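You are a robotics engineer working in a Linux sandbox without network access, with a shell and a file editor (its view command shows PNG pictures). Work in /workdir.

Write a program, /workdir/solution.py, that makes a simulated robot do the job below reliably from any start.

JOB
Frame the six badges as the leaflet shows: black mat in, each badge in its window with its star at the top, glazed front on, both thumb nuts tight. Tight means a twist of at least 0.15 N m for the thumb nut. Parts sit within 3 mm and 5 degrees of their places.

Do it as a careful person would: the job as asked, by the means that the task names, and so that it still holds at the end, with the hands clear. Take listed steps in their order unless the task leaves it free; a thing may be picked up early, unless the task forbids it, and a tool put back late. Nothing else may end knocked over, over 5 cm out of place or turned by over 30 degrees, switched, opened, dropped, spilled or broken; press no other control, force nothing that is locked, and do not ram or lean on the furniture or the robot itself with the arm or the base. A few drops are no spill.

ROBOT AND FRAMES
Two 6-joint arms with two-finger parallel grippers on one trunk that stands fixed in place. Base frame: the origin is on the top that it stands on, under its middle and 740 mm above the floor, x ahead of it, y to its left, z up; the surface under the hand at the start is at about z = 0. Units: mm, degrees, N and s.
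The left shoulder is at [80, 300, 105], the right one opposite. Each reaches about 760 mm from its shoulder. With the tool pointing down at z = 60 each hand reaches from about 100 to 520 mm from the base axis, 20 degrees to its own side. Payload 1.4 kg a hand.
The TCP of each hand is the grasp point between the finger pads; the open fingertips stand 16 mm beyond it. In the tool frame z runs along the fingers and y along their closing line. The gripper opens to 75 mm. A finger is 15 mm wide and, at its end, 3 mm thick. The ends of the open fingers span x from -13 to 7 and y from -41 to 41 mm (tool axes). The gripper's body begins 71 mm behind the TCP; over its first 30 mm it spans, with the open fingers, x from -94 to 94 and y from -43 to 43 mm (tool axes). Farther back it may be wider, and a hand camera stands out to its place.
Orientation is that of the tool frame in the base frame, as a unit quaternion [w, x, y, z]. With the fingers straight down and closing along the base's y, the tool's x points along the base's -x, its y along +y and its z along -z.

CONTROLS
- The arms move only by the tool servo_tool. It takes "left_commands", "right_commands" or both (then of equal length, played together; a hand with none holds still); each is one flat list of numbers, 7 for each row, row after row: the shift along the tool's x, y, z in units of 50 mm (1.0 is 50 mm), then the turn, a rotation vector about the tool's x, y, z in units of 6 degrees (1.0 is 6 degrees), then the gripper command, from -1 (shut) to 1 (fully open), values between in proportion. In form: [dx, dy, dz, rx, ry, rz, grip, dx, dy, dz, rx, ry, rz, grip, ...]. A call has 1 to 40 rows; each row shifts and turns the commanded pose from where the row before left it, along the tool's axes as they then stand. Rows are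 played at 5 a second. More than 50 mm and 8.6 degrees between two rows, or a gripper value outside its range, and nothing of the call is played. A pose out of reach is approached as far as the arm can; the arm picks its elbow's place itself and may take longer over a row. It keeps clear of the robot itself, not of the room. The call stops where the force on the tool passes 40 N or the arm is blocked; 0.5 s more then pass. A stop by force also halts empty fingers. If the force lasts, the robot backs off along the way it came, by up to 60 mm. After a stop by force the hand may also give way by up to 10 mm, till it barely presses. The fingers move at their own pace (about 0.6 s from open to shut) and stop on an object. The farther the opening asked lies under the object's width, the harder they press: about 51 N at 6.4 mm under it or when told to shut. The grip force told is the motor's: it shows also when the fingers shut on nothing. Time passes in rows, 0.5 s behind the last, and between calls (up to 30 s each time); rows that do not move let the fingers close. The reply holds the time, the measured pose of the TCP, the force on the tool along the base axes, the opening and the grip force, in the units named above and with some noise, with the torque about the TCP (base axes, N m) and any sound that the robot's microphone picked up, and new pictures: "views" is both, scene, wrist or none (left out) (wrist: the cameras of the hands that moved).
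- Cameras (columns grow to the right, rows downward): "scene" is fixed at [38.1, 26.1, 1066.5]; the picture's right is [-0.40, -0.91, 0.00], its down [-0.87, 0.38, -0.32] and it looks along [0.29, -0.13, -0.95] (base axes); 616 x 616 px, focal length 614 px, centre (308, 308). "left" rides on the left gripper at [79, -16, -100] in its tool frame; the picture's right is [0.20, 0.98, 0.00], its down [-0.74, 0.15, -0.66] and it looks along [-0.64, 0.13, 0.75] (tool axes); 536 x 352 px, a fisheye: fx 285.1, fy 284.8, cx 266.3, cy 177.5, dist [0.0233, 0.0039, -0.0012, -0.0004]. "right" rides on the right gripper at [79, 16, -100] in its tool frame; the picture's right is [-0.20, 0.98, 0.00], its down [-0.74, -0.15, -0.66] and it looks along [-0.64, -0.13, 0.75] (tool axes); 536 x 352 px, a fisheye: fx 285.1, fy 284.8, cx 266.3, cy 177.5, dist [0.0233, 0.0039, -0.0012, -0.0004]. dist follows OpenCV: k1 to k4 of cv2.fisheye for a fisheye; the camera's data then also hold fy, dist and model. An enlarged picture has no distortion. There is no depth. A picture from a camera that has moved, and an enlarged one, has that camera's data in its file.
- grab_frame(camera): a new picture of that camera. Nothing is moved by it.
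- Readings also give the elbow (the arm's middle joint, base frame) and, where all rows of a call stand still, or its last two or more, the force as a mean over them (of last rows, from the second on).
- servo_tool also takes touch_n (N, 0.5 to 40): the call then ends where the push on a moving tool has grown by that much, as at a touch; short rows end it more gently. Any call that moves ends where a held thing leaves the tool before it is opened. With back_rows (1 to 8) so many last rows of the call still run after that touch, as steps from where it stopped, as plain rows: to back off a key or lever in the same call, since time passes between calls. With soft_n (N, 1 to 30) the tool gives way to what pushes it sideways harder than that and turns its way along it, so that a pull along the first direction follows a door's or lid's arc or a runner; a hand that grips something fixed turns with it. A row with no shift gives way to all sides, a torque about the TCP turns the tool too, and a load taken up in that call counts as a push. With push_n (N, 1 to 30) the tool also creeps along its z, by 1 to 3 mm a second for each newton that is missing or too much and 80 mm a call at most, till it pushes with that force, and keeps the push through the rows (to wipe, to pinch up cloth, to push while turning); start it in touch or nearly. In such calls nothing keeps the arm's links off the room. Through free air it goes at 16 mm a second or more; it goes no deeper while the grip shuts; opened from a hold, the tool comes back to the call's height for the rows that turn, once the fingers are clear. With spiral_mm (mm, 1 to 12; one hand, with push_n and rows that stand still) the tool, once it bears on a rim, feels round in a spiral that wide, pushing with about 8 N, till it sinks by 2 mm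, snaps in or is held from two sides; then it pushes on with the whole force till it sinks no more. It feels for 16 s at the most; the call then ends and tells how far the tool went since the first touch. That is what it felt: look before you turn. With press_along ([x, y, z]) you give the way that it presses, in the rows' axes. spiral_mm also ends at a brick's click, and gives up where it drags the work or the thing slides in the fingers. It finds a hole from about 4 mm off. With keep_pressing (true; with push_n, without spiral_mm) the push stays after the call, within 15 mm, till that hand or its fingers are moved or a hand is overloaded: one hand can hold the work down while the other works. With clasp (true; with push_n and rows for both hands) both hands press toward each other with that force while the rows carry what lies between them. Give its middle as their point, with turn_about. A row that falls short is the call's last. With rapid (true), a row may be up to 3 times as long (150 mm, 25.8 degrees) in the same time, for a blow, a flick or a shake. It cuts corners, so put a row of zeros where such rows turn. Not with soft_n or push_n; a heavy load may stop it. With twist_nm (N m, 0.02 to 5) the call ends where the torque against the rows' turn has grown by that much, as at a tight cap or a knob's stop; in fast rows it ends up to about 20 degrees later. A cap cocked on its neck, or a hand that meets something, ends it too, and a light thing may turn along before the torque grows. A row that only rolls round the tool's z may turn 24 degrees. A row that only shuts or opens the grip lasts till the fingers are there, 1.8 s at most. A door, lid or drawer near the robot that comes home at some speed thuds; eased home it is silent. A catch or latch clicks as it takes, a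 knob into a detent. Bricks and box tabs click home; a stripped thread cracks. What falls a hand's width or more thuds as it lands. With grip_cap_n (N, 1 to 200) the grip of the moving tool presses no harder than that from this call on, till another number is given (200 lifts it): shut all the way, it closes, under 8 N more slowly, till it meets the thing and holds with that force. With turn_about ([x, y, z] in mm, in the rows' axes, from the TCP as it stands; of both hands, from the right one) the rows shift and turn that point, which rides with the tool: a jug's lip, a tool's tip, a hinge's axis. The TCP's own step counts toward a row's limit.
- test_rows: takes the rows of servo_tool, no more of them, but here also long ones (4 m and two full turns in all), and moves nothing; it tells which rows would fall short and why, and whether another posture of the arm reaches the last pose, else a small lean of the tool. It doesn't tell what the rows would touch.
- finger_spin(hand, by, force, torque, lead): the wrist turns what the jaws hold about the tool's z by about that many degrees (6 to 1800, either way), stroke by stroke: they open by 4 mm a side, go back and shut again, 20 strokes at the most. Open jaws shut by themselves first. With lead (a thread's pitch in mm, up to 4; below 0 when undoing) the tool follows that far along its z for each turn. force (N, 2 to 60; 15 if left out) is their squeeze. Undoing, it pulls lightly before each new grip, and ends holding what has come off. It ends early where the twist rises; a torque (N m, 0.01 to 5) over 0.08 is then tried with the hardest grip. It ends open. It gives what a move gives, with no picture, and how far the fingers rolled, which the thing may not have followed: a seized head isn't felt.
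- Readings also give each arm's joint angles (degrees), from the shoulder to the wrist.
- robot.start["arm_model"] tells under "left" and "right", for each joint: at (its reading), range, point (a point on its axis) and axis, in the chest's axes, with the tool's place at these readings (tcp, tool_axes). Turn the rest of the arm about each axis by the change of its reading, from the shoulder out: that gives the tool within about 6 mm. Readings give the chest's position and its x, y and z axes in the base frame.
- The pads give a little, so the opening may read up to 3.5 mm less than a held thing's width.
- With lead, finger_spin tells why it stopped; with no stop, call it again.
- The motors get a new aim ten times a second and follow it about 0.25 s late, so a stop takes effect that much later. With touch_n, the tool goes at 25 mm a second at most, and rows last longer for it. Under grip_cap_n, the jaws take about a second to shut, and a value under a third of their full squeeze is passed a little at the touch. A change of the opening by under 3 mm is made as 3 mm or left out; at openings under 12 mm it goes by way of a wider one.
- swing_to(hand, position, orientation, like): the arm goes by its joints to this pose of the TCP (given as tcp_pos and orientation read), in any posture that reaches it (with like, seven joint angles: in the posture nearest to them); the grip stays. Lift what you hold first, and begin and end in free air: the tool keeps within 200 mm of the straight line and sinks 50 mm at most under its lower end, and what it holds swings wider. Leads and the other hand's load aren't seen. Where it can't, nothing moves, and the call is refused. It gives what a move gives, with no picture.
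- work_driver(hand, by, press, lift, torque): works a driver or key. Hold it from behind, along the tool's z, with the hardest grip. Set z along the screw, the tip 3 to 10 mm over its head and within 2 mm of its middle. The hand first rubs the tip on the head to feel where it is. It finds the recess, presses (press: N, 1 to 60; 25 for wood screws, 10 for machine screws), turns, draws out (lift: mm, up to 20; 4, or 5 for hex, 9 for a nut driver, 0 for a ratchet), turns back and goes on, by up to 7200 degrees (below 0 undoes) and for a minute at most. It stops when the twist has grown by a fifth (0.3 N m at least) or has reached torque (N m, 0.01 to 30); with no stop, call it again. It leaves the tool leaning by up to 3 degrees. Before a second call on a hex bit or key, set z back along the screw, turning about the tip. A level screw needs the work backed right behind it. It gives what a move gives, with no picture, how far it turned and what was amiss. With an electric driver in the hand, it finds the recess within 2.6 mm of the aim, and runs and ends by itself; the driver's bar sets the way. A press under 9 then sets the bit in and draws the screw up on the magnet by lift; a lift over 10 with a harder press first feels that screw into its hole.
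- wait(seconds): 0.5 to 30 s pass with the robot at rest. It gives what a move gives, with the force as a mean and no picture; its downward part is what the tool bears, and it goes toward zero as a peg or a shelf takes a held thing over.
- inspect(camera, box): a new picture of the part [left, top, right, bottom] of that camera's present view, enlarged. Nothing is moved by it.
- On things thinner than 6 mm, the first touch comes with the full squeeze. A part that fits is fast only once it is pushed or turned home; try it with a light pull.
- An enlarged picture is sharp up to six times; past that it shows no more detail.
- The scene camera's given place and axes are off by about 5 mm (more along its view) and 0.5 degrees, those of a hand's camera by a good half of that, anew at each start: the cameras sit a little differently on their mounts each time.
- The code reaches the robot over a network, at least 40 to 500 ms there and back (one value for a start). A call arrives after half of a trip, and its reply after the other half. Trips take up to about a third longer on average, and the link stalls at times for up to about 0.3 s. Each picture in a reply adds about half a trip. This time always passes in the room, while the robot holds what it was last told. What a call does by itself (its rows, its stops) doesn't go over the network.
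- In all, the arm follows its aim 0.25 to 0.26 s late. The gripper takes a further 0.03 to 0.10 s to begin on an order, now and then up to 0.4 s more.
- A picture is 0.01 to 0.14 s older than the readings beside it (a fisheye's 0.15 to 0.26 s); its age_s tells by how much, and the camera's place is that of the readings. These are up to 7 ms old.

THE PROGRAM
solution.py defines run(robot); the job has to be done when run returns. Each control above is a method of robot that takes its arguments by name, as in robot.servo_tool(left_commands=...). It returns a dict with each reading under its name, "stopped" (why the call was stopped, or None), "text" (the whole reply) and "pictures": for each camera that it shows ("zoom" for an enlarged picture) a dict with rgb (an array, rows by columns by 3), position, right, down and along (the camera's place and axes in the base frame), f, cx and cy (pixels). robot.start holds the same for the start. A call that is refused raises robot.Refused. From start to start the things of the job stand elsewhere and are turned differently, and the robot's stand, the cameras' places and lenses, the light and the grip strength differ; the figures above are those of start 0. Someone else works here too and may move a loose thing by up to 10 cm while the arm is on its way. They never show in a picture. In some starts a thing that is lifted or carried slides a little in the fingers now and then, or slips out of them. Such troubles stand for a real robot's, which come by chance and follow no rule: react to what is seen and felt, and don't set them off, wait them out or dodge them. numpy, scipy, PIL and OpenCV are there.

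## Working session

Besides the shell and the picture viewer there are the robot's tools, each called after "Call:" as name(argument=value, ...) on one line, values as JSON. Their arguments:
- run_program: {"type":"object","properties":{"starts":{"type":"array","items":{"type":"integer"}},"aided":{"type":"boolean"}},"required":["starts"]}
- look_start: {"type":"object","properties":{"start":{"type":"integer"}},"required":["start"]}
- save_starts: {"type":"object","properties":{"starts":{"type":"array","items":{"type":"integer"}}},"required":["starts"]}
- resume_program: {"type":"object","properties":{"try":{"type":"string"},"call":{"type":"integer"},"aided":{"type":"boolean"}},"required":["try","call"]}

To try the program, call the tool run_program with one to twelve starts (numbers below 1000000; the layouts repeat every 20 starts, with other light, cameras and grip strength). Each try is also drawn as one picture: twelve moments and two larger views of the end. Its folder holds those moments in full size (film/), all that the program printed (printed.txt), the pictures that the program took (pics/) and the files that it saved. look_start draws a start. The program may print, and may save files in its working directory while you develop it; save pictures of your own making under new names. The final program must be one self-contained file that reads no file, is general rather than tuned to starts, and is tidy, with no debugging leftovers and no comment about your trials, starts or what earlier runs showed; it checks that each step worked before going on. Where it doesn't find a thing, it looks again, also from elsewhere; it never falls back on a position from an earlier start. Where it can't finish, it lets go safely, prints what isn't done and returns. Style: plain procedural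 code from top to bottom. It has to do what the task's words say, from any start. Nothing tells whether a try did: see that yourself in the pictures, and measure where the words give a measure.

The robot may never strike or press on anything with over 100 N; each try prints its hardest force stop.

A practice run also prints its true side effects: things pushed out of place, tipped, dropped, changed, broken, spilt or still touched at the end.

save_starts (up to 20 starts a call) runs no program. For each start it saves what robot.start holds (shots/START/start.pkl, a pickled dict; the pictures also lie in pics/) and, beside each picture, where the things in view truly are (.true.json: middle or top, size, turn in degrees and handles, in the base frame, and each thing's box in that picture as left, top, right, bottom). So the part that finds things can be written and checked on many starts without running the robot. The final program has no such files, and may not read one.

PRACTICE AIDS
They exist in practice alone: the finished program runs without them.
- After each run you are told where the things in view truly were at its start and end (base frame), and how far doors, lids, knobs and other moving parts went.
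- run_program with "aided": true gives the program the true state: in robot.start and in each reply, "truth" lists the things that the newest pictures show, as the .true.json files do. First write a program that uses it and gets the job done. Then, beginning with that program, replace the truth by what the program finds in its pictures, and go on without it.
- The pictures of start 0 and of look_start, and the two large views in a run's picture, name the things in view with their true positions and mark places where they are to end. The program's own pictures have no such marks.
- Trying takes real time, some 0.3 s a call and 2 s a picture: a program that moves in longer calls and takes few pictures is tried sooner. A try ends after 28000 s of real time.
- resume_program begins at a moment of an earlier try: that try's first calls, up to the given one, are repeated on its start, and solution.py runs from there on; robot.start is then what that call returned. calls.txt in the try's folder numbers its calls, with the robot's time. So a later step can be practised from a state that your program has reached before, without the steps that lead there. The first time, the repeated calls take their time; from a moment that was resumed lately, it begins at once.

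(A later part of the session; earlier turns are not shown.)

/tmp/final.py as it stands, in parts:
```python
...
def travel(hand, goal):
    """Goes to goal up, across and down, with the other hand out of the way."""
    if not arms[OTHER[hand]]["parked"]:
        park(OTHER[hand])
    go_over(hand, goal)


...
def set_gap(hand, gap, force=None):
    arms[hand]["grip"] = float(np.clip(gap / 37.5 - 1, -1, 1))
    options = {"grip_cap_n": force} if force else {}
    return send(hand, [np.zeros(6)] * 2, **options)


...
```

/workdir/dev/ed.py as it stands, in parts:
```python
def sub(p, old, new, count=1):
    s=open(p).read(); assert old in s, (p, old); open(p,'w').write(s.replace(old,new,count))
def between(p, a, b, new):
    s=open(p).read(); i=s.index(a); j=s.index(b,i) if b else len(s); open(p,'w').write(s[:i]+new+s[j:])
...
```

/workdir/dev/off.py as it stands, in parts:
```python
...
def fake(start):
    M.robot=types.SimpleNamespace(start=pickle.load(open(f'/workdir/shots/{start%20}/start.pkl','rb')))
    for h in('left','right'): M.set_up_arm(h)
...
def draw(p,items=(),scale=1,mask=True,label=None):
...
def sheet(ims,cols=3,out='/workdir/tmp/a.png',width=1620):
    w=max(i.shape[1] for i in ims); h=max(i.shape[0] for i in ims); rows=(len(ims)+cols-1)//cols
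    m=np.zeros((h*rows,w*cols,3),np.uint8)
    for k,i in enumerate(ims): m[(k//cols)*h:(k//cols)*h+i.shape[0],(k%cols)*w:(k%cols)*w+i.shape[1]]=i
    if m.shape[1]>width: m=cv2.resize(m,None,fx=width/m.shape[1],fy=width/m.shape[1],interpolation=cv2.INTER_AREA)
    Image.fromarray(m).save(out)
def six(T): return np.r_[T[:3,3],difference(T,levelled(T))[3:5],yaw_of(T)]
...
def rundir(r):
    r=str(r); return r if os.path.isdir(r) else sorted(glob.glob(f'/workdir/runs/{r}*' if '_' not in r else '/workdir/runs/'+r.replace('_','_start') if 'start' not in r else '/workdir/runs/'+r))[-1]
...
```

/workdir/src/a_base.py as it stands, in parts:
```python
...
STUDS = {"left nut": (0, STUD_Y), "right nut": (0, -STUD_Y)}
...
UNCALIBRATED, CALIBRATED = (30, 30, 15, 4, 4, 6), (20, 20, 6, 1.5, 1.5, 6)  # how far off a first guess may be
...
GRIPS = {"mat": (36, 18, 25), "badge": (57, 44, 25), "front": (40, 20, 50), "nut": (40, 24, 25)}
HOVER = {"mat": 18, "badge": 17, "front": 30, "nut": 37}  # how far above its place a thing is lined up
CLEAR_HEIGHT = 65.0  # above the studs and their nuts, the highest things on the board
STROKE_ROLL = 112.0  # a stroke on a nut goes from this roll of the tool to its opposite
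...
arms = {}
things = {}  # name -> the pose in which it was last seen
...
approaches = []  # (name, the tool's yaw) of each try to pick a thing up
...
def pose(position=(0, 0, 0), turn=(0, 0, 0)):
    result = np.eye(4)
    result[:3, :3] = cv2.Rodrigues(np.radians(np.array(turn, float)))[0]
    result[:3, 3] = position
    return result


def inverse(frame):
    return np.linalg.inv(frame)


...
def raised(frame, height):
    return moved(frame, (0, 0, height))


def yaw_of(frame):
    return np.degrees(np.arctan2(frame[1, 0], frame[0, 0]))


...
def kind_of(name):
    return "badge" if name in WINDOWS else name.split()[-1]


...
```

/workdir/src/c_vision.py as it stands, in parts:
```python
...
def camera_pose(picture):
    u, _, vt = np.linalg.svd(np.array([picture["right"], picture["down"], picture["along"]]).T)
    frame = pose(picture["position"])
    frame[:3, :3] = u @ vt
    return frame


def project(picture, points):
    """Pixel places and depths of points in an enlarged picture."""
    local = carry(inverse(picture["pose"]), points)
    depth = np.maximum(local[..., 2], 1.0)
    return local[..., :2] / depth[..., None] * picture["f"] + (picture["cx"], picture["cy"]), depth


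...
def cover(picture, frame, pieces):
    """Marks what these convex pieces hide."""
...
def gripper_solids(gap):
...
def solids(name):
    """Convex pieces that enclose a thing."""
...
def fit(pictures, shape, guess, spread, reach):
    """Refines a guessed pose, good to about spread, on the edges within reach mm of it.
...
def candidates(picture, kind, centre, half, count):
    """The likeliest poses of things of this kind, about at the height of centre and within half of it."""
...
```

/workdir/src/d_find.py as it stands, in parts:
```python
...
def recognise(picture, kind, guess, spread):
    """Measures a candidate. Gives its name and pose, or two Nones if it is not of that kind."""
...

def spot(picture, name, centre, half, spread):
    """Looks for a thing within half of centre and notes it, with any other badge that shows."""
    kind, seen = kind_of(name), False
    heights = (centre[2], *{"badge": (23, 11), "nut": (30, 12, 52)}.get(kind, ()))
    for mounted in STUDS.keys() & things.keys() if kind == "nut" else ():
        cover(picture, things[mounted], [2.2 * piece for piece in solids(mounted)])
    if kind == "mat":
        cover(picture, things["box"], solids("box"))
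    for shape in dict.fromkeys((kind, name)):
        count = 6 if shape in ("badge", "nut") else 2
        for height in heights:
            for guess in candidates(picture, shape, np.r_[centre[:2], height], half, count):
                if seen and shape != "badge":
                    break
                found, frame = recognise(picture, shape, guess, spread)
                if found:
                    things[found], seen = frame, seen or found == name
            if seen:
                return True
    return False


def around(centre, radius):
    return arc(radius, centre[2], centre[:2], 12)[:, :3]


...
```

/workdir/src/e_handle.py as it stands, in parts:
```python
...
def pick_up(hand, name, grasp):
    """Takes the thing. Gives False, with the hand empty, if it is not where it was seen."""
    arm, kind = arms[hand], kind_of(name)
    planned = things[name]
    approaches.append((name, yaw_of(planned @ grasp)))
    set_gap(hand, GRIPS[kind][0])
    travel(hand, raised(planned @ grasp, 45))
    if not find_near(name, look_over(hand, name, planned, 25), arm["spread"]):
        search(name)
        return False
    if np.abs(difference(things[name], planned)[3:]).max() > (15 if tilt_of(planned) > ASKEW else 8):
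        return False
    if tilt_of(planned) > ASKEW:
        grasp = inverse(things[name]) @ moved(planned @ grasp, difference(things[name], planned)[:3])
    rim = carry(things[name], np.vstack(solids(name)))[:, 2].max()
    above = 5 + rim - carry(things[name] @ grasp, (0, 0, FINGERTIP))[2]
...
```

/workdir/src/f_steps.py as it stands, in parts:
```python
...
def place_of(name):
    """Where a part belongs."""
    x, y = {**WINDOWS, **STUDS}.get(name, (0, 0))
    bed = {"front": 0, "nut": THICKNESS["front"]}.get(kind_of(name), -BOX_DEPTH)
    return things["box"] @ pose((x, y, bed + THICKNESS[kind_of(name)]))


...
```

View /workdir/runs/048_start180/film.png

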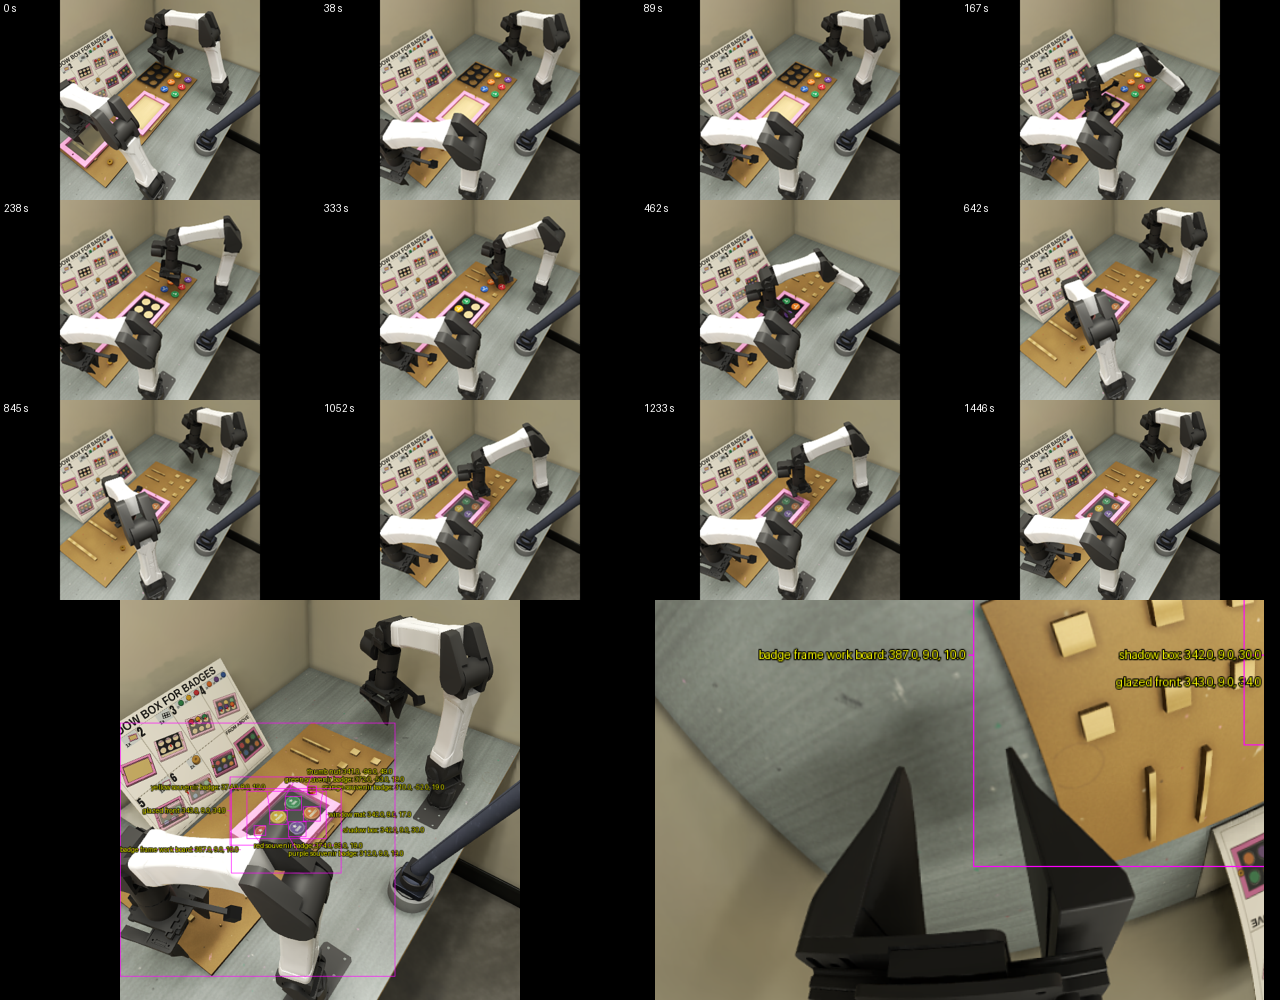

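```bash
cd /workdir; ls runs/048_start182/pics | grep png | tail -32 | tr '\n' ' '; cat dev/mont.py; cat dev/lib0.py | head -60; grep -n "test_rows" -r dev/*.py | head
```

```text
501_zoom.png 503_zoom.png 506_zoom.png 509_zoom.png 513_zoom.png 515_zoom.png 530_zoom.png 534_zoom.png 536_zoom.png 537_zoom.png 541_zoom.png 548_zoom.png 552_zoom.png 553_zoom.png 562_zoom.png 566_zoom.png 567_zoom.png 575_zoom.png 580_zoom.png 581_zoom.png 589_zoom.png 593_zoom.png 594_zoom.png 603_zoom.png 607_zoom.png 608_zoom.png 616_zoom.png 620_zoom.png 621_zoom.png 630_zoom.png 634_zoom.png 635_zoom.png import sys,glob,os
from PIL import Image
def last(): return sorted(glob.glob('/workdir/runs/*'),key=lambda p:int(os.path.basename(p).split('_')[0]))[-1]
if __name__=='__main__':
    cols=int(sys.argv[1]); fs=[]
    for a in sys.argv[2:]:
        fs+= [a] if os.path.exists(a) else sorted(glob.glob(last()+'/'+a+'.png')) or sorted(glob.glob(a))
    ims=[Image.open(f) for f in fs]
    w=max(i.width for i in ims); h=max(i.height for i in ims)
    rows=(len(ims)+cols-1)//cols
    m=Image.new('RGB',(w*cols,h*rows))
    for k,i in enumerate(ims): m.paste(i,((k%cols)*w,(k//cols)*h))
    if m.width>1700: m=m.resize((1700,int(m.height*1700/m.width)),Image.LANCZOS)
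    m.save('/workdir/tmp/a.png'); print(len(ims),[i.size for i in ims][:8])
import numpy as np, pickle, time
from scipy.spatial.transform import Rotation as Rot
from PIL import Image
DOWN=np.diag([-1.,1,-1])
S={}
LOG=[]
def rd(r,h):
    q=r[h+'_orientation']
    return np.array(r[h+'_tcp_pos'],float), Rot.from_quat([q[1],q[2],q[3],q[0]]).as_matrix()
def rz(d): return Rot.from_euler('z',d,degrees=True).as_matrix()
def ori(yaw=0,tilt=0): return rz(yaw)@Rot.from_euler('y',-tilt,degrees=True).as_matrix()@DOWN
def init(robot):
    S['robot']=robot; S['r']=robot.start
    for h in('left','right'):
        S[h]=dict(zip('pR',rd(robot.start,h))); S[h]['g']=1.0
def show(tag,h,r=None):
    r=r or S['r']
    p,R=rd(r,h)
    print(f"{tag:14s} t={r['clock']:.1f} p={np.round(p,1)} dp={np.round(p-S[h]['p'],1)} dr={np.round(np.degrees(Rot.from_matrix(R@S[h]['R'].T).as_rotvec()),1)} F={r[h+'_ft_force']} j={r[h+'_joint angles']} gap={r[h+'_finger_gap']} {r['stopped'] or ''}")
def rows_to(h,p,R,g,step=25,rstep=6,n=None):
    a=S[h]
    rv=Rot.from_matrix(a['R'].T@R).as_rotvec()
    n=n or max(1,int(np.ceil(max(np.linalg.norm(p-a['p'])/step,np.degrees(np.linalg.norm(rv))/rstep))))
    d=(p-a['p'])/n; dR=Rot.from_rotvec(rv/n).as_matrix()
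    rows=[]
    for i in range(n):
        rows.append(list(a['R'].T@d/50)+list(np.degrees(rv/n)/6)+[g])
        a['p']=a['p']+d; a['R']=a['R']@dR
    a['g']=g
    return rows
def play(h,rows,**k):
    for i in range(0,len(rows),40):
        r=S['robot'].servo_tool(**{h+'_commands':[float(x) for w in rows[i:i+40] for x in w]},**k)
    S['r']=r
    return r
def move(h,p=None,R=None,g=None,step=25,pad=1,**k):
    a=S[h]
    p=a['p'] if p is None else np.array(p,float); R=a['R'] if R is None else R; g=a['g'] if g is None else g
    return play(h,rows_to(h,p,R,g,step)+[[0]*6+[g]]*pad,**k)
def snap(name,cam,box=None):
    if box is None:
        r=S['robot'].grab_frame(camera=cam); p=r['pictures'][cam]
    else:
        r=S['robot'].inspect(camera=cam,box=box); p=r['pictures']['zoom']
    Image.fromarray(p['rgb']).save(name+'.png')
    LOG.append(dict(name=name,cam=cam,box=box,pic={k:v for k,v in p.items() if k!='rgb'},read={k:v for k,v in S['r'].items() if k not in('pictures','text')}))
    pickle.dump(LOG,open('log.pkl','wb'))
    return p
def zoom_at(name,X,half,cam='scene'):
    p=robot_pic(cam)
    c=(np.array(X,float)-p['position'])@np.array([p['right'],p['down'],p['along']]).T
    if 'dist' in p:
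        r=np.hypot(c[0],c[1]); th=np.arctan2(r,c[2]); u=p['f']*th*(1+.0233*th*th)*c[:2]/r+[p['cx'],p['cy']]
    else: u=p['f']*c[:2]/c[2]+[p['cx'],p['cy']]
    return snap(name,cam,[int(u[0]-half),int(u[1]-half),int(u[0]+half),int(u[1]+half)])
def robot_pic(cam):
    p0=S['robot'].start['pictures'][cam]
    if cam=='scene': return p0
    t0,R0=rd(S['robot'].start,cam); t,R=rd(S['r'],cam); D=R@R0.T
    p=dict(p0); p['position']=t+D@(p0['position']-t0)
dev/hooks.py:23:    for n in ('servo_tool', 'inspect', 'grab_frame', 'wait', 'finger_spin', 'test_rows', 'swing_to'): setattr(w, n, mk(n))
```

```bash
cd /workdir; a=$(ls runs/048_start180/pics/*zoom.png | tail -2); python3 dev/mont.py 3 $a runs/048_start182/pics/{513,515,530,534,536,537,541}_zoom.png
```

```text
9 [(536, 536), (536, 536), (536, 536), (536, 536), (536, 536), (536, 536), (616, 616), (616, 616)]
```

View /workdir/tmp/a.png

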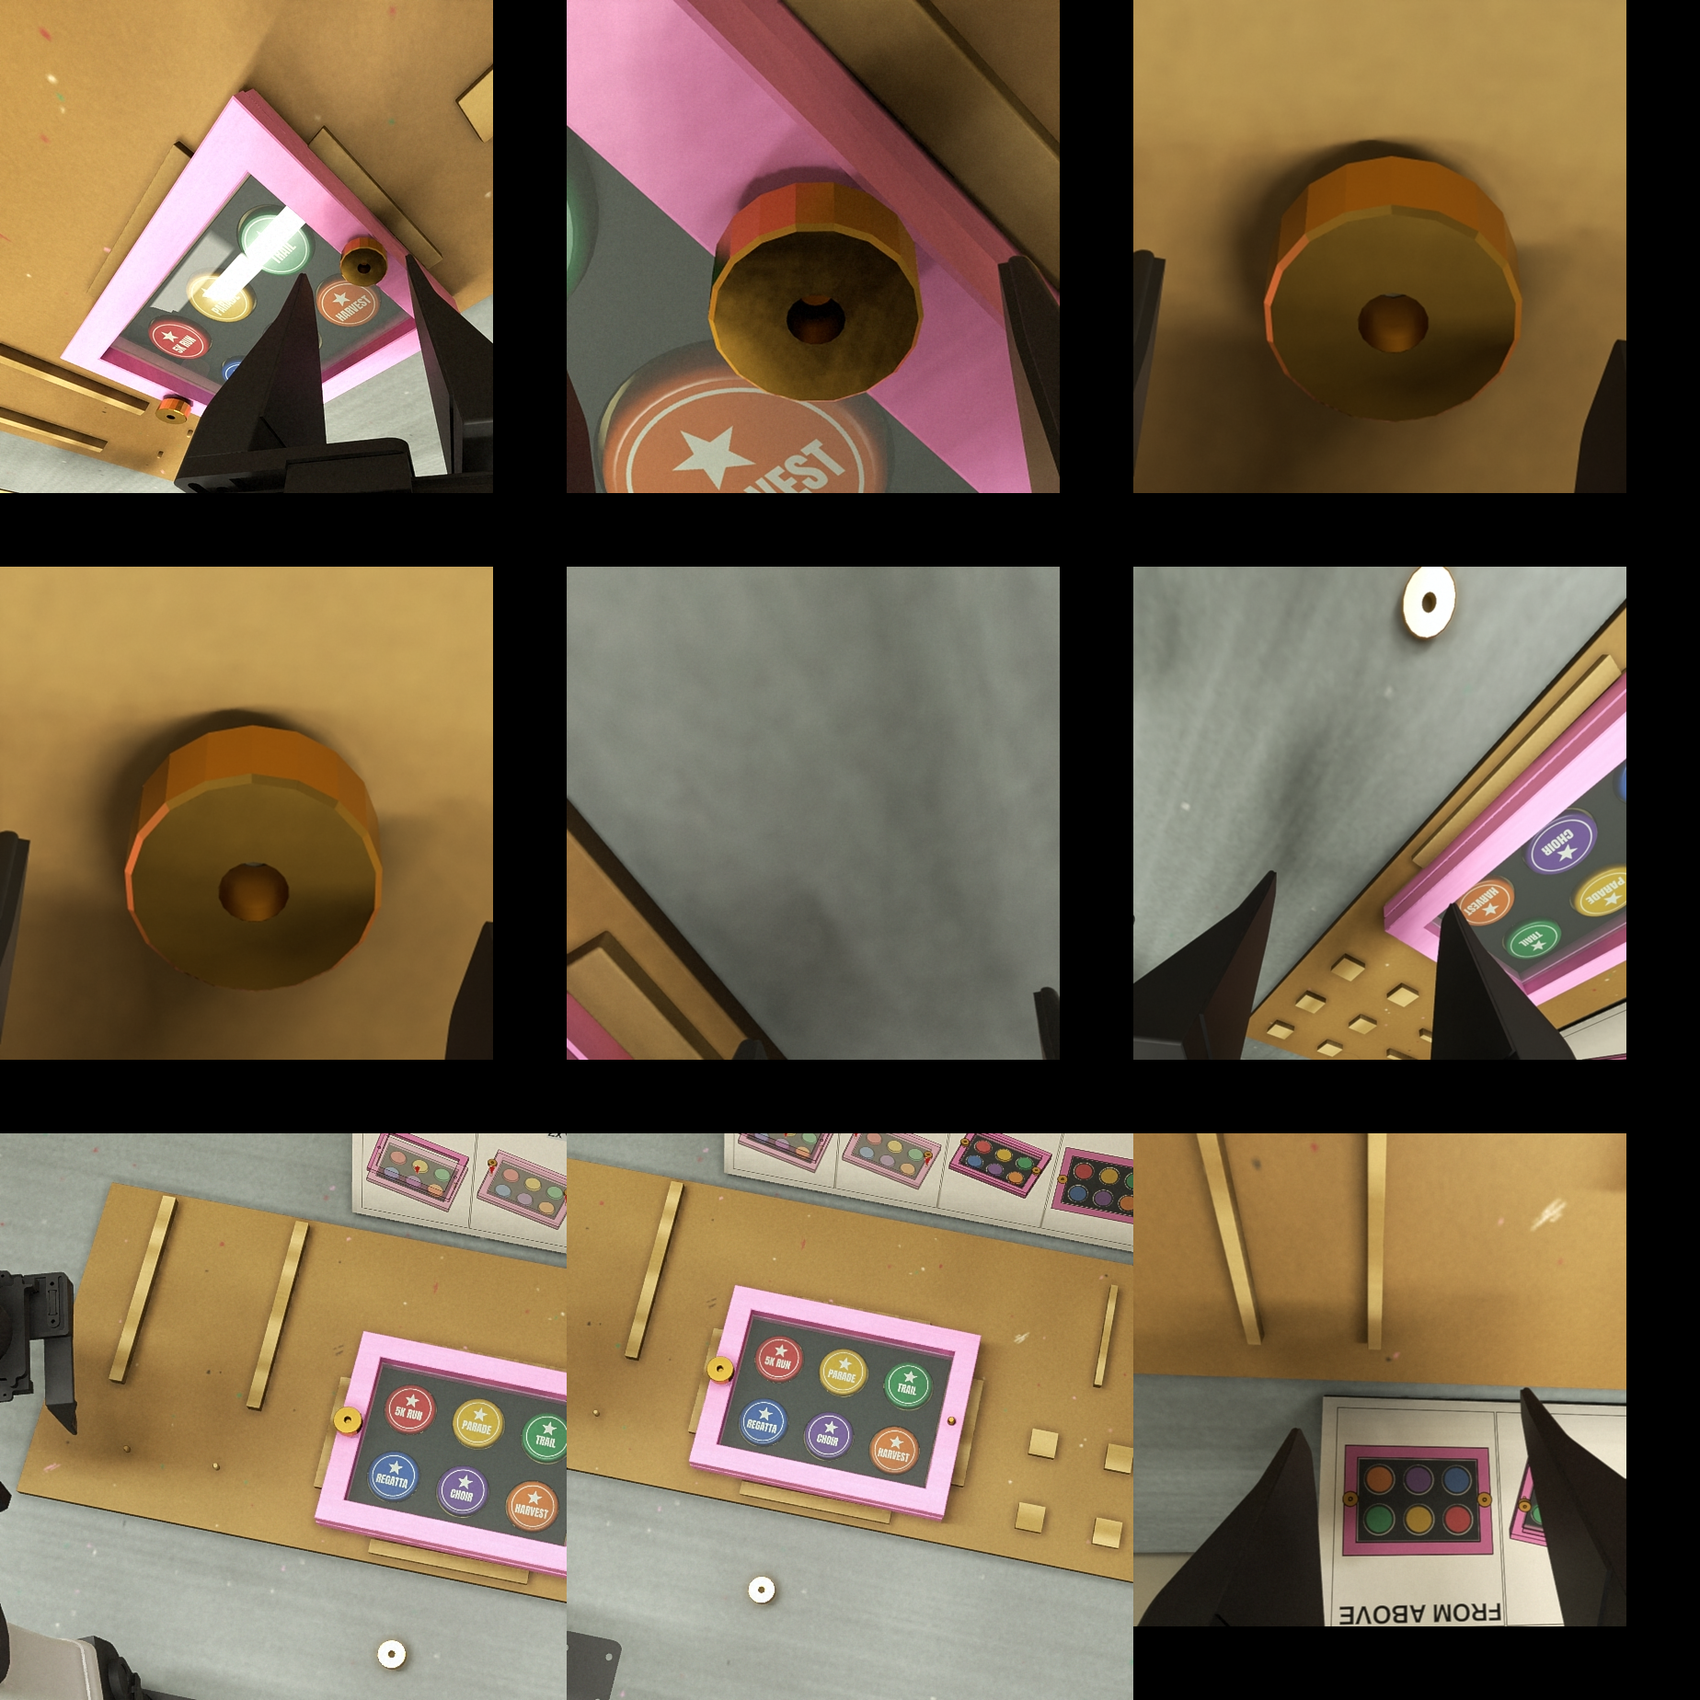

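```bash
cd /workdir; cat dev/off.py; cat runs/048_start182/pics/541_zoom.json | head -c 900; echo; cat dev/ed.py
```

```text
"offline helpers: loads the program's parts"
import sys,os,glob,pickle,types,json,time
import numpy as np, cv2
from PIL import Image
np.set_printoptions(linewidth=200,suppress=True,precision=2)
M=types.ModuleType('M')
for f in sorted(glob.glob('/workdir/src/[a-z]_*.py')): exec(compile(open(f).read(),f,'exec'),M.__dict__)
globals().update({k:v for k,v in M.__dict__.items() if not k.startswith('__') and k!='robot'})
def fake(start):
    M.robot=types.SimpleNamespace(start=pickle.load(open(f'/workdir/shots/{start%20}/start.pkl','rb')))
    for h in('left','right'): M.set_up_arm(h)
def oldlog(run):
    "pictures of the early experiments"
    out={}; fake(int(run.split('start')[1]))
    for e in pickle.load(open(run+'/log.pkl','rb')):
        p=dict(e['pic']); p['rgb']=np.array(Image.open(f"{run}/{e['name']}.png").convert('RGB'))
        if 'dist' in p: continue
        p['pose']=camera_pose(p); p['free']=np.pad(np.ones(np.array(p['rgb'].shape[:2])-8,np.float32),4)
        p['colour']=cv2.GaussianBlur(p['rgb'].astype(np.float32),(0,0),.7); p['cam']=h=e['cam']
        if h!='scene':
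            p['gap']=e['read'][h+'_finger_gap']; p['tool']=p['pose']@inverse(arms[h]['mount']); cover(p,p['tool'],gripper_solids(p['gap']))
            p['joints']=unchain(h,p['tool'],np.array(e['read'][h+'_joint angles'])[JOINTS])
        out[e['name']]=p
    return out
def draw(p,items=(),scale=1,mask=True,label=None):
    im=cv2.resize(p['rgb'],None,fx=scale,fy=scale,interpolation=cv2.INTER_CUBIC)
    if mask:
        m=cv2.resize(p['free'],None,fx=scale,fy=scale,interpolation=cv2.INTER_NEAREST).astype(np.uint8)
        im[cv2.morphologyEx(m,cv2.MORPH_GRADIENT,np.ones((2,2),np.uint8))>0]=(0,255,255)
    for it in items:
        shape,T=it[:2]; col=it[2] if len(it)>2 else (0,255,0)
        e=outline(shape,carry(inverse(T),p['pose'][:3,3])); u,d=project(p,carry(T,e[:,:3]))
        for a in (u+.5)*scale-.5:
            if np.abs(a).max()<1e4: cv2.circle(im,(int(round(a[0])),int(round(a[1]))),1,col,-1)
    if label: cv2.putText(im,label,(4,16),0,.5,(0,0,0),3); cv2.putText(im,label,(4,16),0,.5,(255,255,255),1)
    return im
def sheet(ims,cols=3,out='/workdir/tmp/a.png',width=1620):
    w=max(i.shape[1] for i in ims); h=max(i.shape[0] for i in ims); rows=(len(ims)+cols-1)//cols
    m=np.zeros((h*rows,w*cols,3),np.uint8)
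    for k,i in enumerate(ims): m[(k//cols)*h:(k//cols)*h+i.shape[0],(k%cols)*w:(k%cols)*w+i.shape[1]]=i
    if m.shape[1]>width: m=cv2.resize(m,None,fx=width/m.shape[1],fy=width/m.shape[1],interpolation=cv2.INTER_AREA)
    Image.fromarray(m).save(out)
def six(T): return np.r_[T[:3,3],difference(T,levelled(T))[3:5],yaw_of(T)]
def bundle(views,shape,model,x0,reach=1.0):
    "views: (picture, pose); model(x, eye) -> edges. Fits the shape's parameters with all poses free."
    x=np.array(x0,float); Ts=[T for _,T in views]
    for it in range(4):
        A=[];b=[];res=[]
        for i,(p,_) in enumerate(views):
            T=Ts[i]; eye=carry(inverse(T),p['pose'][:3,3]); e=model(x,eye)
            pl,n,sh,c=find_edges(p,marking(p['colour'],shape),carry(T,e[:,:3]),e[:,3:]@T[:3,:3].T,reach if it<2 else reach/2); ok=sh&(c>.1)
            f=lambda d,x:((project(p,carry(moved(T,d[:3],d[3:]),model(x,eye)[ok,:3]))[0]-pl[ok])*n[ok]).sum(1)
            d=least_squares(lambda d:np.r_[f(d,x),d*.05],np.zeros(6),loss='cauchy',f_scale=.4).x; r=f(d,x); w=1/np.sqrt(1+(r/.4)**2)
            Jd=np.array([(f(d+k*1e-3,x)-r)/1e-3 for k in np.eye(6)]).T*w[:,None]; Jx=np.array([(f(d,x+k*1e-3)-r)/1e-3 for k in np.eye(len(x))]).T*w[:,None]
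            Jx=Jx-Jd@np.linalg.solve(Jd.T@Jd+.0025*np.eye(6),Jd.T@Jx); A.append(Jx); b.append(r*w); res.append(r); Ts[i]=moved(T,d[:3],d[3:])
        A=np.vstack(A); b=np.concatenate(b); H=A.T@A+1e-2*np.eye(len(x)); x=x-np.linalg.solve(H,A.T@b)
        print(x,'+-',np.sqrt(np.diag(np.linalg.inv(H)))*.5,'med res',np.median(np.abs(np.concatenate(res))).round(3))
    return x,Ts
def rundir(r):
    r=str(r); return r if os.path.isdir(r) else sorted(glob.glob(f'/workdir/runs/{r}*' if '_' not in r else '/workdir/runs/'+r.replace('_','_start') if 'start' not in r else '/workdir/runs/'+r))[-1]
def pic(r,i):
    d=rundir(r); p=pickle.load(open(f'{d}/p{i:03d}.pkl','rb')); p['rgb']=np.array(Image.open(f'{d}/p{i:03d}.png').convert('RGB'))
    p['free']=np.pad(np.ones(np.array(p['rgb'].shape[:2])-8,np.float32),4); p['colour']=cv2.GaussianBlur(p['rgb'].astype(np.float32),(0,0),.7)
    seats.update(p.get('seats',{}))
    if p['arm']: cover(p,p['tool'],gripper_solids(p['arm']['gap']))
    return p
def fits(r):
    out=[]
    with open(rundir(r)+'/fits.pkl','rb') as f:
        while True:
            try: out.append(pickle.load(f))
            except EOFError: return out
def fitpics(r,F):
    P=[pic(r,i) for i in F['ids']]
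    for p,m in zip(P,F['free'] or []): p['free']=np.unpackbits(m).reshape(p['free'].shape).astype(np.float32)
    return P
{"position": [387.1, -175.0, 208.9], "right": [-0.1112, 0.9888, 0.0995], "down": [0.6457, -0.0042, 0.7635], "along": [0.7555, 0.1492, -0.638], "f": 446.0, "cx": 305.6, "cy": 366.6, "age_s": 0.216}
def sub(p, old, new, count=1):
    s=open(p).read(); assert old in s, (p, old); open(p,'w').write(s.replace(old,new,count))
def between(p, a, b, new):
    s=open(p).read(); i=s.index(a); j=s.index(b,i) if b else len(s); open(p,'w').write(s[:i]+new+s[j:])
A,B,C,D,H,F,G=['/workdir/src/'+n+'.py' for n in 'a_base b_motion c_vision d_find e_handle f_steps g_run'.split()]
```

```bash
cd /workdir/dev; cat > t70.py <<'EOF'
from off import *
def raw(run,n,gap=None,cam=None):
    d=rundir(run); p=json.load(open(f'{d}/pics/{n:03d}_zoom.json')); p['rgb']=np.array(Image.open(f'{d}/pics/{n:03d}_zoom.png').convert('RGB'))
    p['pose']=camera_pose(p); p['free']=np.pad(np.ones(np.array(p['rgb'].shape[:2])-8,np.float32),4); p['colour']=cv2.GaussianBlur(p['rgb'].astype(np.float32),(0,0),.7)
    if cam: cover(p,p['pose']@inverse(arms[cam]['mount']),gripper_solids(gap))
    return p
if __name__=='__main__':
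    fake(2); ims=[]
    for n,cam,c,half,spread in ((534,'left',(200,0,14),110,CALIBRATED),(536,None,(342,320,22),230,[40,40,10,1,1,6]),(537,None,(342,60,22),230,[40,40,10,1,1,6]),(541,'right',(560,-140,22),110,CALIBRATED)):
        things.clear(); things['box']=pose((342,60,27)); things['left nut']=pose((342,165,56))
        p=raw('048_182',n,75,cam); t=time.time(); r=spot(p,'nut',np.array(c,float),half,spread)
        print(n,r,six(things['nut']) if r else '',round(time.time()-t,1))
        ims.append(draw(p,[('nut',things['nut'])] if r else []))
    sheet(ims,2,width=1240)
EOF
python3 t70.py
```

```text
534 False  4.0
536 False  1.2
537 False  1.3
541 True [ 678.64 -117.64   22.06    0.13   -0.11   -0.07] 2.2
```

View /workdir/tmp/a.png

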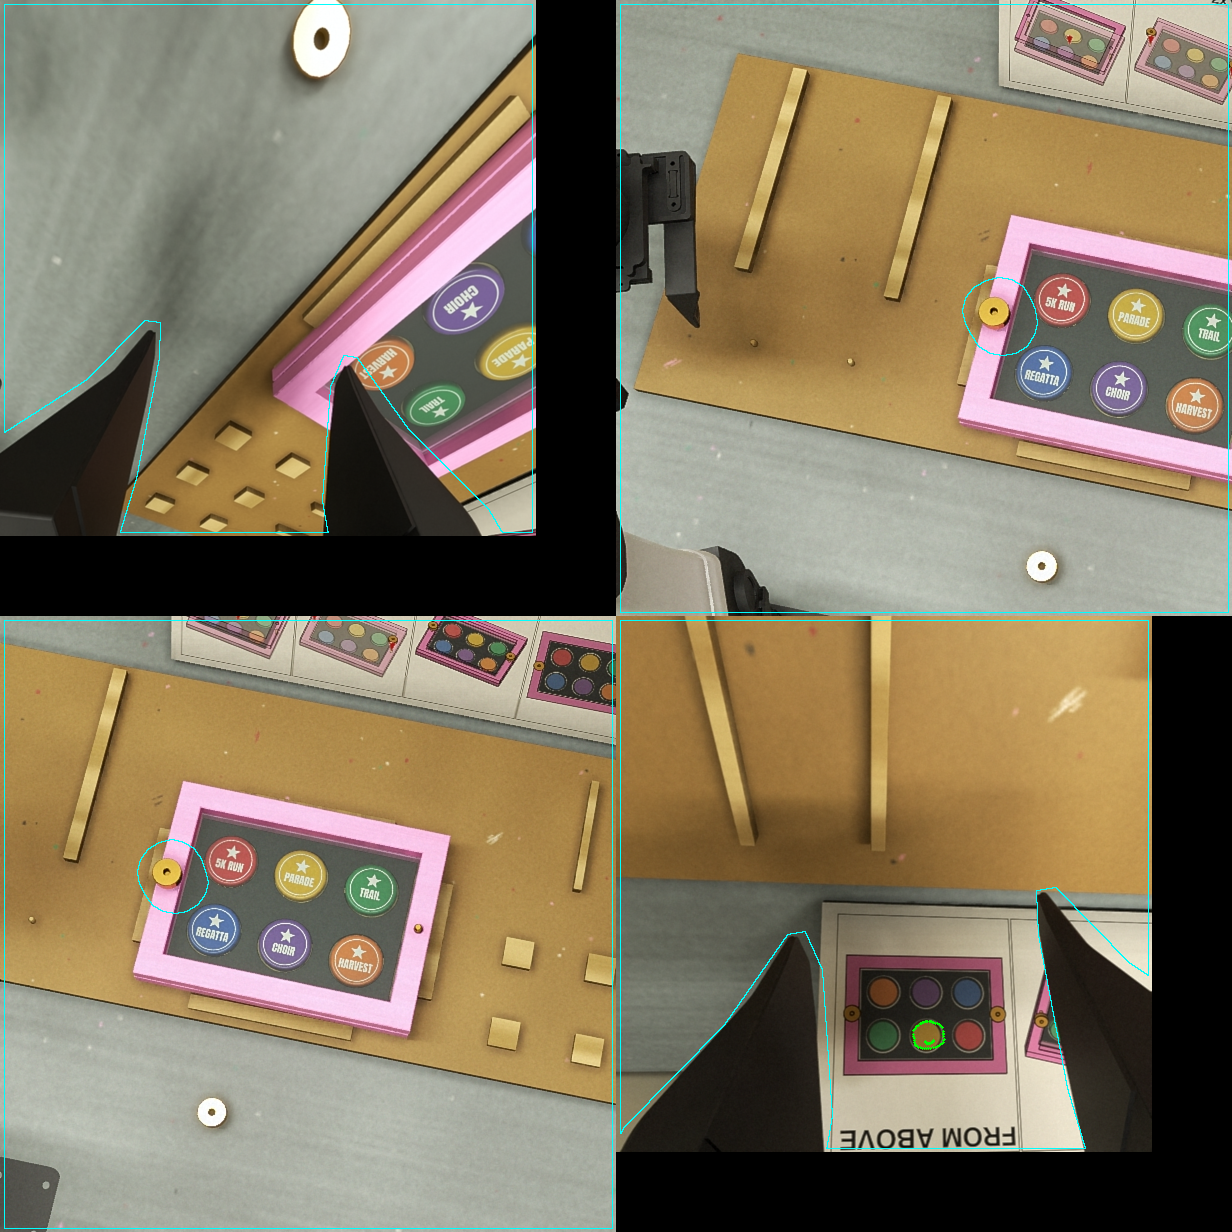

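```bash
cd /workdir/dev; cat > p1.py <<'EOF'
from ed import *
sub(A,'CLEAR_HEIGHT = 65.0','BOARD_END = 205.0  # from the middle of the box; beyond it stands the leaflet, with pictures of all the parts\nCLEAR_HEIGHT = 65.0')
between(D,'def spot(','def around(','''def without_glare(picture):
    """A nut's top may mirror a lamp. This gives the picture with its white patches painted in brass."""
    white = picture["colour"].min(2, keepdims=True) > 205
    return {**picture, "colour": np.where(white, np.float32([220, 150, 40]), picture["colour"])}


def spot(picture, name, centre, half, spread):
    """Looks for a thing within half of centre and notes it, with any other badge that shows."""
    kind, seen = kind_of(name), False
    heights = (centre[2], *{"badge": (23, 11), "nut": (30, 12, 52)}.get(kind, ()))
    for mounted in STUDS.keys() & things.keys() if kind == "nut" else ():
        cover(picture, things[mounted], [2.2 * piece for piece in solids(mounted)])
    if kind == "mat":
        cover(picture, things["box"], solids("box"))
    second_try = {"badge": [(picture, name)], "nut": [(without_glare(picture), kind)]}.get(kind, [])
    for view, shape in [(picture, kind), *second_try]:
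        count = 6 if shape in ("badge", "nut") else 2
        for height in heights:
            for guess in candidates(view, shape, np.r_[centre[:2], height], half, count):
                if seen and shape != "badge":
                    break
                if second_try and guess[0, 3] > things["box"][0, 3] + BOARD_END:
                    continue
                found, frame = recognise(view, shape, guess, spread)
                if found:
                    things[found], seen = frame, seen or found == name
            if seen:
                return True
    return False


''')
sub(H,'''    planned = things[name]
    approaches.append((name, yaw_of(planned @ grasp)))
    set_gap(hand, GRIPS[kind][0])
    travel(hand, raised(planned @ grasp, 45))
''','''    planned = things.pop(name)  # a place that the hand fails to reach is forgotten
    approaches.append((name, yaw_of(planned @ grasp)))
    set_gap(hand, GRIPS[kind][0])
    travel(hand, raised(planned @ grasp, 45))
    things[name] = planned
''')
EOF
python3 p1.py; python3 t70.py; grep -n 'things\["front"\]\|things\["mat"\]\|things\[name\]' ../src/g_run.py ../src/f_steps.py
```

```text
534 True [169.38  77.42   9.96   0.04   0.05  -0.  ] 5.7
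536 False  32.1
537 False  50.2
541 False  1.1
../src/g_run.py:20:    centre = things[name][:3, 3]
../src/g_run.py:22:        box = things[name] @ inverse(on_it[name])
../src/f_steps.py:12:    return difference(inverse(place_of(name)) @ things[name], np.eye(4))
../src/f_steps.py:29:    things["mat"] = place_of("mat")
../src/f_steps.py:63:    things[name] = place_of(name)
../src/f_steps.py:64:    track(name, look_over(hand, name, things[name]), 5)
../src/f_steps.py:83:        seats[name] = inverse(things["box"]) @ things[name]
../src/f_steps.py:109:    things["front"] = frame
../src/f_steps.py:141:    things["front"], things["box"] = frame, frame @ pose((0, 0, -THICKNESS["front"]))
../src/f_steps.py:202:        things[name] = frame
../src/f_steps.py:216:        settle(hand, turned_for(hand, things[name], grasp, STROKE_ROLL) @ grasp, 1.5, 3)
```

View /workdir/tmp/a.png

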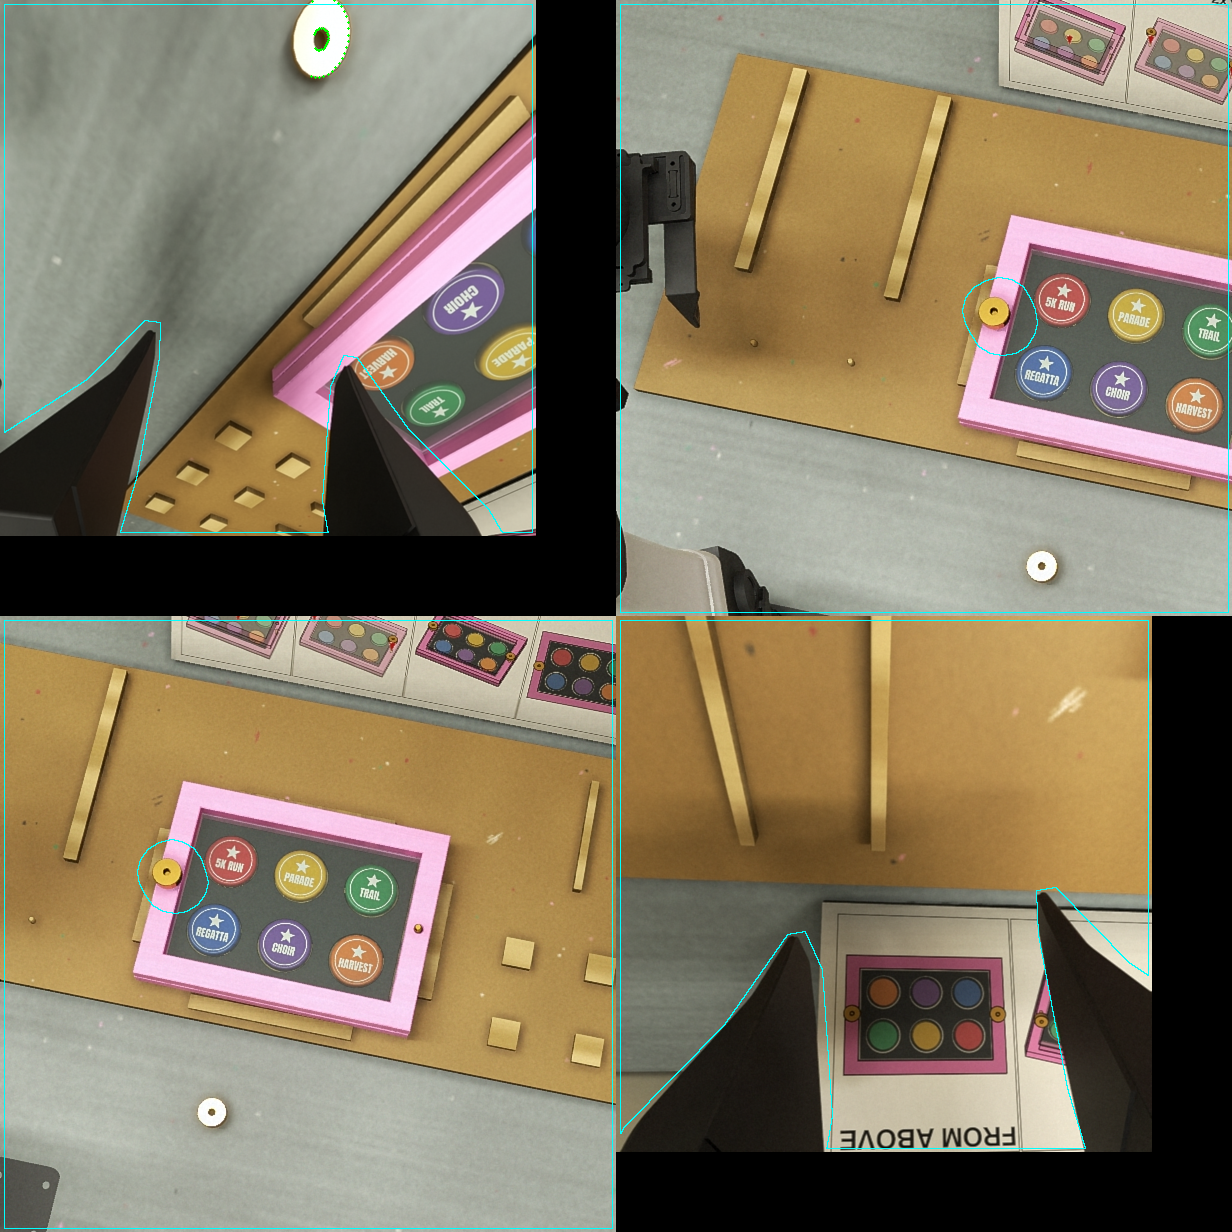

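```bash
cd /workdir/dev; cat > t71.py <<'EOF'
from t70 import *
fake(2); things['box']=pose((342,60,27))
p=raw('048_182',537); v=without_glare(p)
print(p['rgb'][496,195:230:2].tolist())
for g in candidates(v,'nut',np.array((342,60,22.)),230,8):
    T,q=fit([v],'nut',g,[40,40,10,1,1,6],5); print(six(g)[:3],six(T),round(q,2))
v['rgb']=v['colour'].astype(np.uint8); im=draw(v,[],1)
sheet([im,cv2.resize(im[466:526,182:242],None,fx=10,fy=10,interpolation=0)],2)
EOF
python3 t71.py
```

```text
[[166, 163, 141], [189, 177, 150], [255, 255, 253], [254, 255, 255], [249, 253, 253], [251, 253, 253], [250, 246, 238], [103, 83, 49], [126, 101, 62], [116, 96, 53], [241, 229, 192], [254, 255, 249], [253, 254, 255], [248, 251, 252], [253, 254, 255], [255, 251, 246], [109, 96, 79], [134, 127, 110]]
[350.2 176.   22. ] [349.67 174.38  25.43  -0.15   0.13   0.01] 0.91
[158.4  94.1  22. ] [157.99  94.13  18.65   0.14  -0.12  -0.  ] 0.44
[301.9 -42.4  22. ] [303.57 -43.48  23.21  -0.02   0.03   0.03] 0.32
[271.8 171.1  22. ] [272.09 171.34  20.82   0.05  -0.16   0.12] 0.38
[267.6 -39.6  22. ] [269.01 -40.84  25.62  -0.02   0.09   0.05] 0.33
[268.3  92.   22. ] [267.79  91.46  22.3    0.02   0.04   0.08] 0.24
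[269. 120.  22.] [268.62 120.37  21.9    0.05  -0.06   0.02] 0.21
[266.2  29.7  22. ] [269.88  28.34  20.23   0.01  -0.05   0.  ] 0.15
```

View /workdir/tmp/a.png

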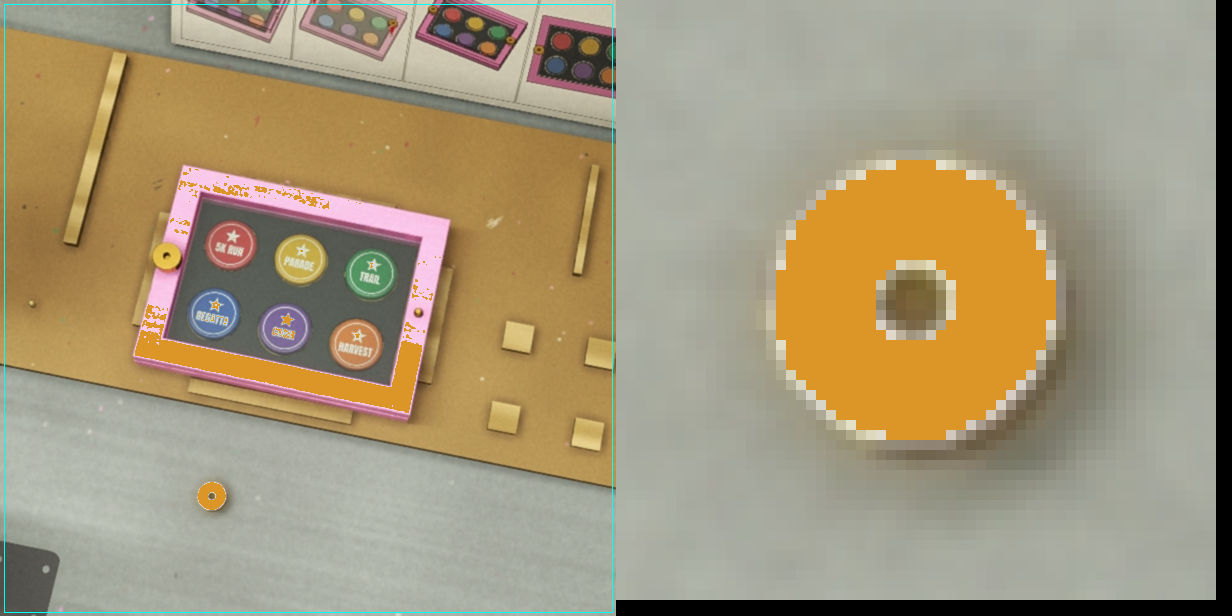

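```bash
cd /workdir/dev; cat > p2.py <<'EOF'
from ed import *
between(D,'def without_glare(','def spot(','''def without_glare(picture):
    """A nut's top may mirror a lamp. This gives the picture with its white patches in brass, but for the frame."""
    white = cv2.dilate(np.uint8(picture["colour"].min(2) > 235), np.ones((3, 3)))
    result = {**picture, "colour": np.where(white[..., None], np.float32([220, 150, 40]), picture["colour"])}
    cover(result, place_of("front"), solids("front"))
    return result


''')
sub(D,'''    second_try = {"badge": [(picture, name)], "nut": [(without_glare(picture), kind)]}.get(kind, [])
    for view, shape in [(picture, kind), *second_try]:
''','''    views = [(picture, kind)]
    if kind in ("badge", "nut"):
        views.append((without_glare(picture) if kind == "nut" else picture, name))
    for view, shape in views:
''')
sub(D,'if second_try and guess[0, 3] >','if kind in ("badge", "nut") and guess[0, 3] >')
EOF
python3 p2.py; python3 t70.py; python3 t71.py | tail -8;  grep -n "spot(" ../src/*.py
```

```text
534 False  17.2
536 False  12.0
537 True [160.64  96.77   4.43   0.21  -0.18   0.01] 9.3
541 False  1.2
[[166, 163, 141], [189, 177, 150], [255, 255, 253], [254, 255, 255], [249, 253, 253], [251, 253, 253], [250, 246, 238], [103, 83, 49], [126, 101, 62], [116, 96, 53], [241, 229, 192], [254, 255, 249], [253, 254, 255], [248, 251, 252], [253, 254, 255], [255, 251, 246], [109, 96, 79], [134, 127, 110]]
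[158.4  94.1  22. ] [159.32  95.26  14.96   0.18  -0.14   0.  ] 0.43
[349.5 177.4  22. ] [350.85 175.09  22.    -0.    -0.    -0.  ] 0.54
../src/d_find.py:136:def spot(picture, name, centre, half, spread):
../src/d_find.py:186:    return any(spot(picture, name, centre, within, arms[hand]["spread"])
../src/d_find.py:208:        if spot(look("scene", around(centre, 260)), name, centre, 230, [40, 40, 10, 1, 1, 6]):
../src/d_find.py:273:        found = spot(picture, "box", centre, 30 if views else 90, UNCALIBRATED)
../src/e_handle.py:108:    found = spot(picture, name, np.r_[before[:2, 3], top], 25, spread)
../src/e_handle.py:263:        if not spot(picture, name, np.zeros(3), 25, (20, 20, 10, 2, 2, 6)) or tilt_of(things[name]) > 20:
../src/f_steps.py:80:        if not spot(picture, name, place_of(name)[:3, 3], 12, (4, 4, 3, 5, 5, 6)) or not badge_is_in(name):
```

```bash
cd /workdir/dev; cat > t71.py <<'EOF'
from t70 import *
fake(2); things['box']=pose((342,60,27)); ims=[]
for n,cam,c,half,spread in ((534,'left',(200,0,14),110,CALIBRATED),(536,None,(342,320,22),260,[40,40,10,1,1,6]),(537,None,(342,60,22),230,[40,40,10,1,1,6])):
    p=raw('048_182',n,75,cam); v=without_glare(p)
    for g in candidates(v,'nut',np.array(c,float),half,3):
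        T,q=fit([v],'nut',g,spread,5); print(n,six(g)[:3],six(T),round(q,2))
        if np.hypot(T[0,3]-163,T[1,3]-90)<30:
            u=project(v,T[:3,3][None])[0][0]; v['rgb']=v['colour'].astype(np.uint8); s=4 if cam else 10; h=int(250/s)
            im=draw(v,[('nut',T)],s,mask=False); a,b=max(0,int(u[1]-h)),max(0,int(u[0]-h)); ims.append(im[a*s:(a+2*h)*s,b*s:(b+2*h)*s])
sheet(ims,3)
EOF
python3 t71.py
```

```text
534 [170.   77.1  14. ] [169.23  77.26  12.37   0.34  -0.11  -0.  ] 0.47
534 [247.  -70.6  14. ] [249.   -70.76  12.1   -0.05   0.11  -0.06] 0.25
536 [158.5  94.5  22. ] [158.9   94.81  16.6    0.15  -0.12   0.01] 0.39
536 [349.6 177.1  22. ] [350.79 175.1   22.07  -0.    -0.01  -0.  ] 0.54
537 [158.4  94.1  22. ] [159.32  95.26  14.96   0.18  -0.14   0.  ] 0.43
537 [349.5 177.4  22. ] [350.85 175.09  22.    -0.    -0.    -0.  ] 0.54
```

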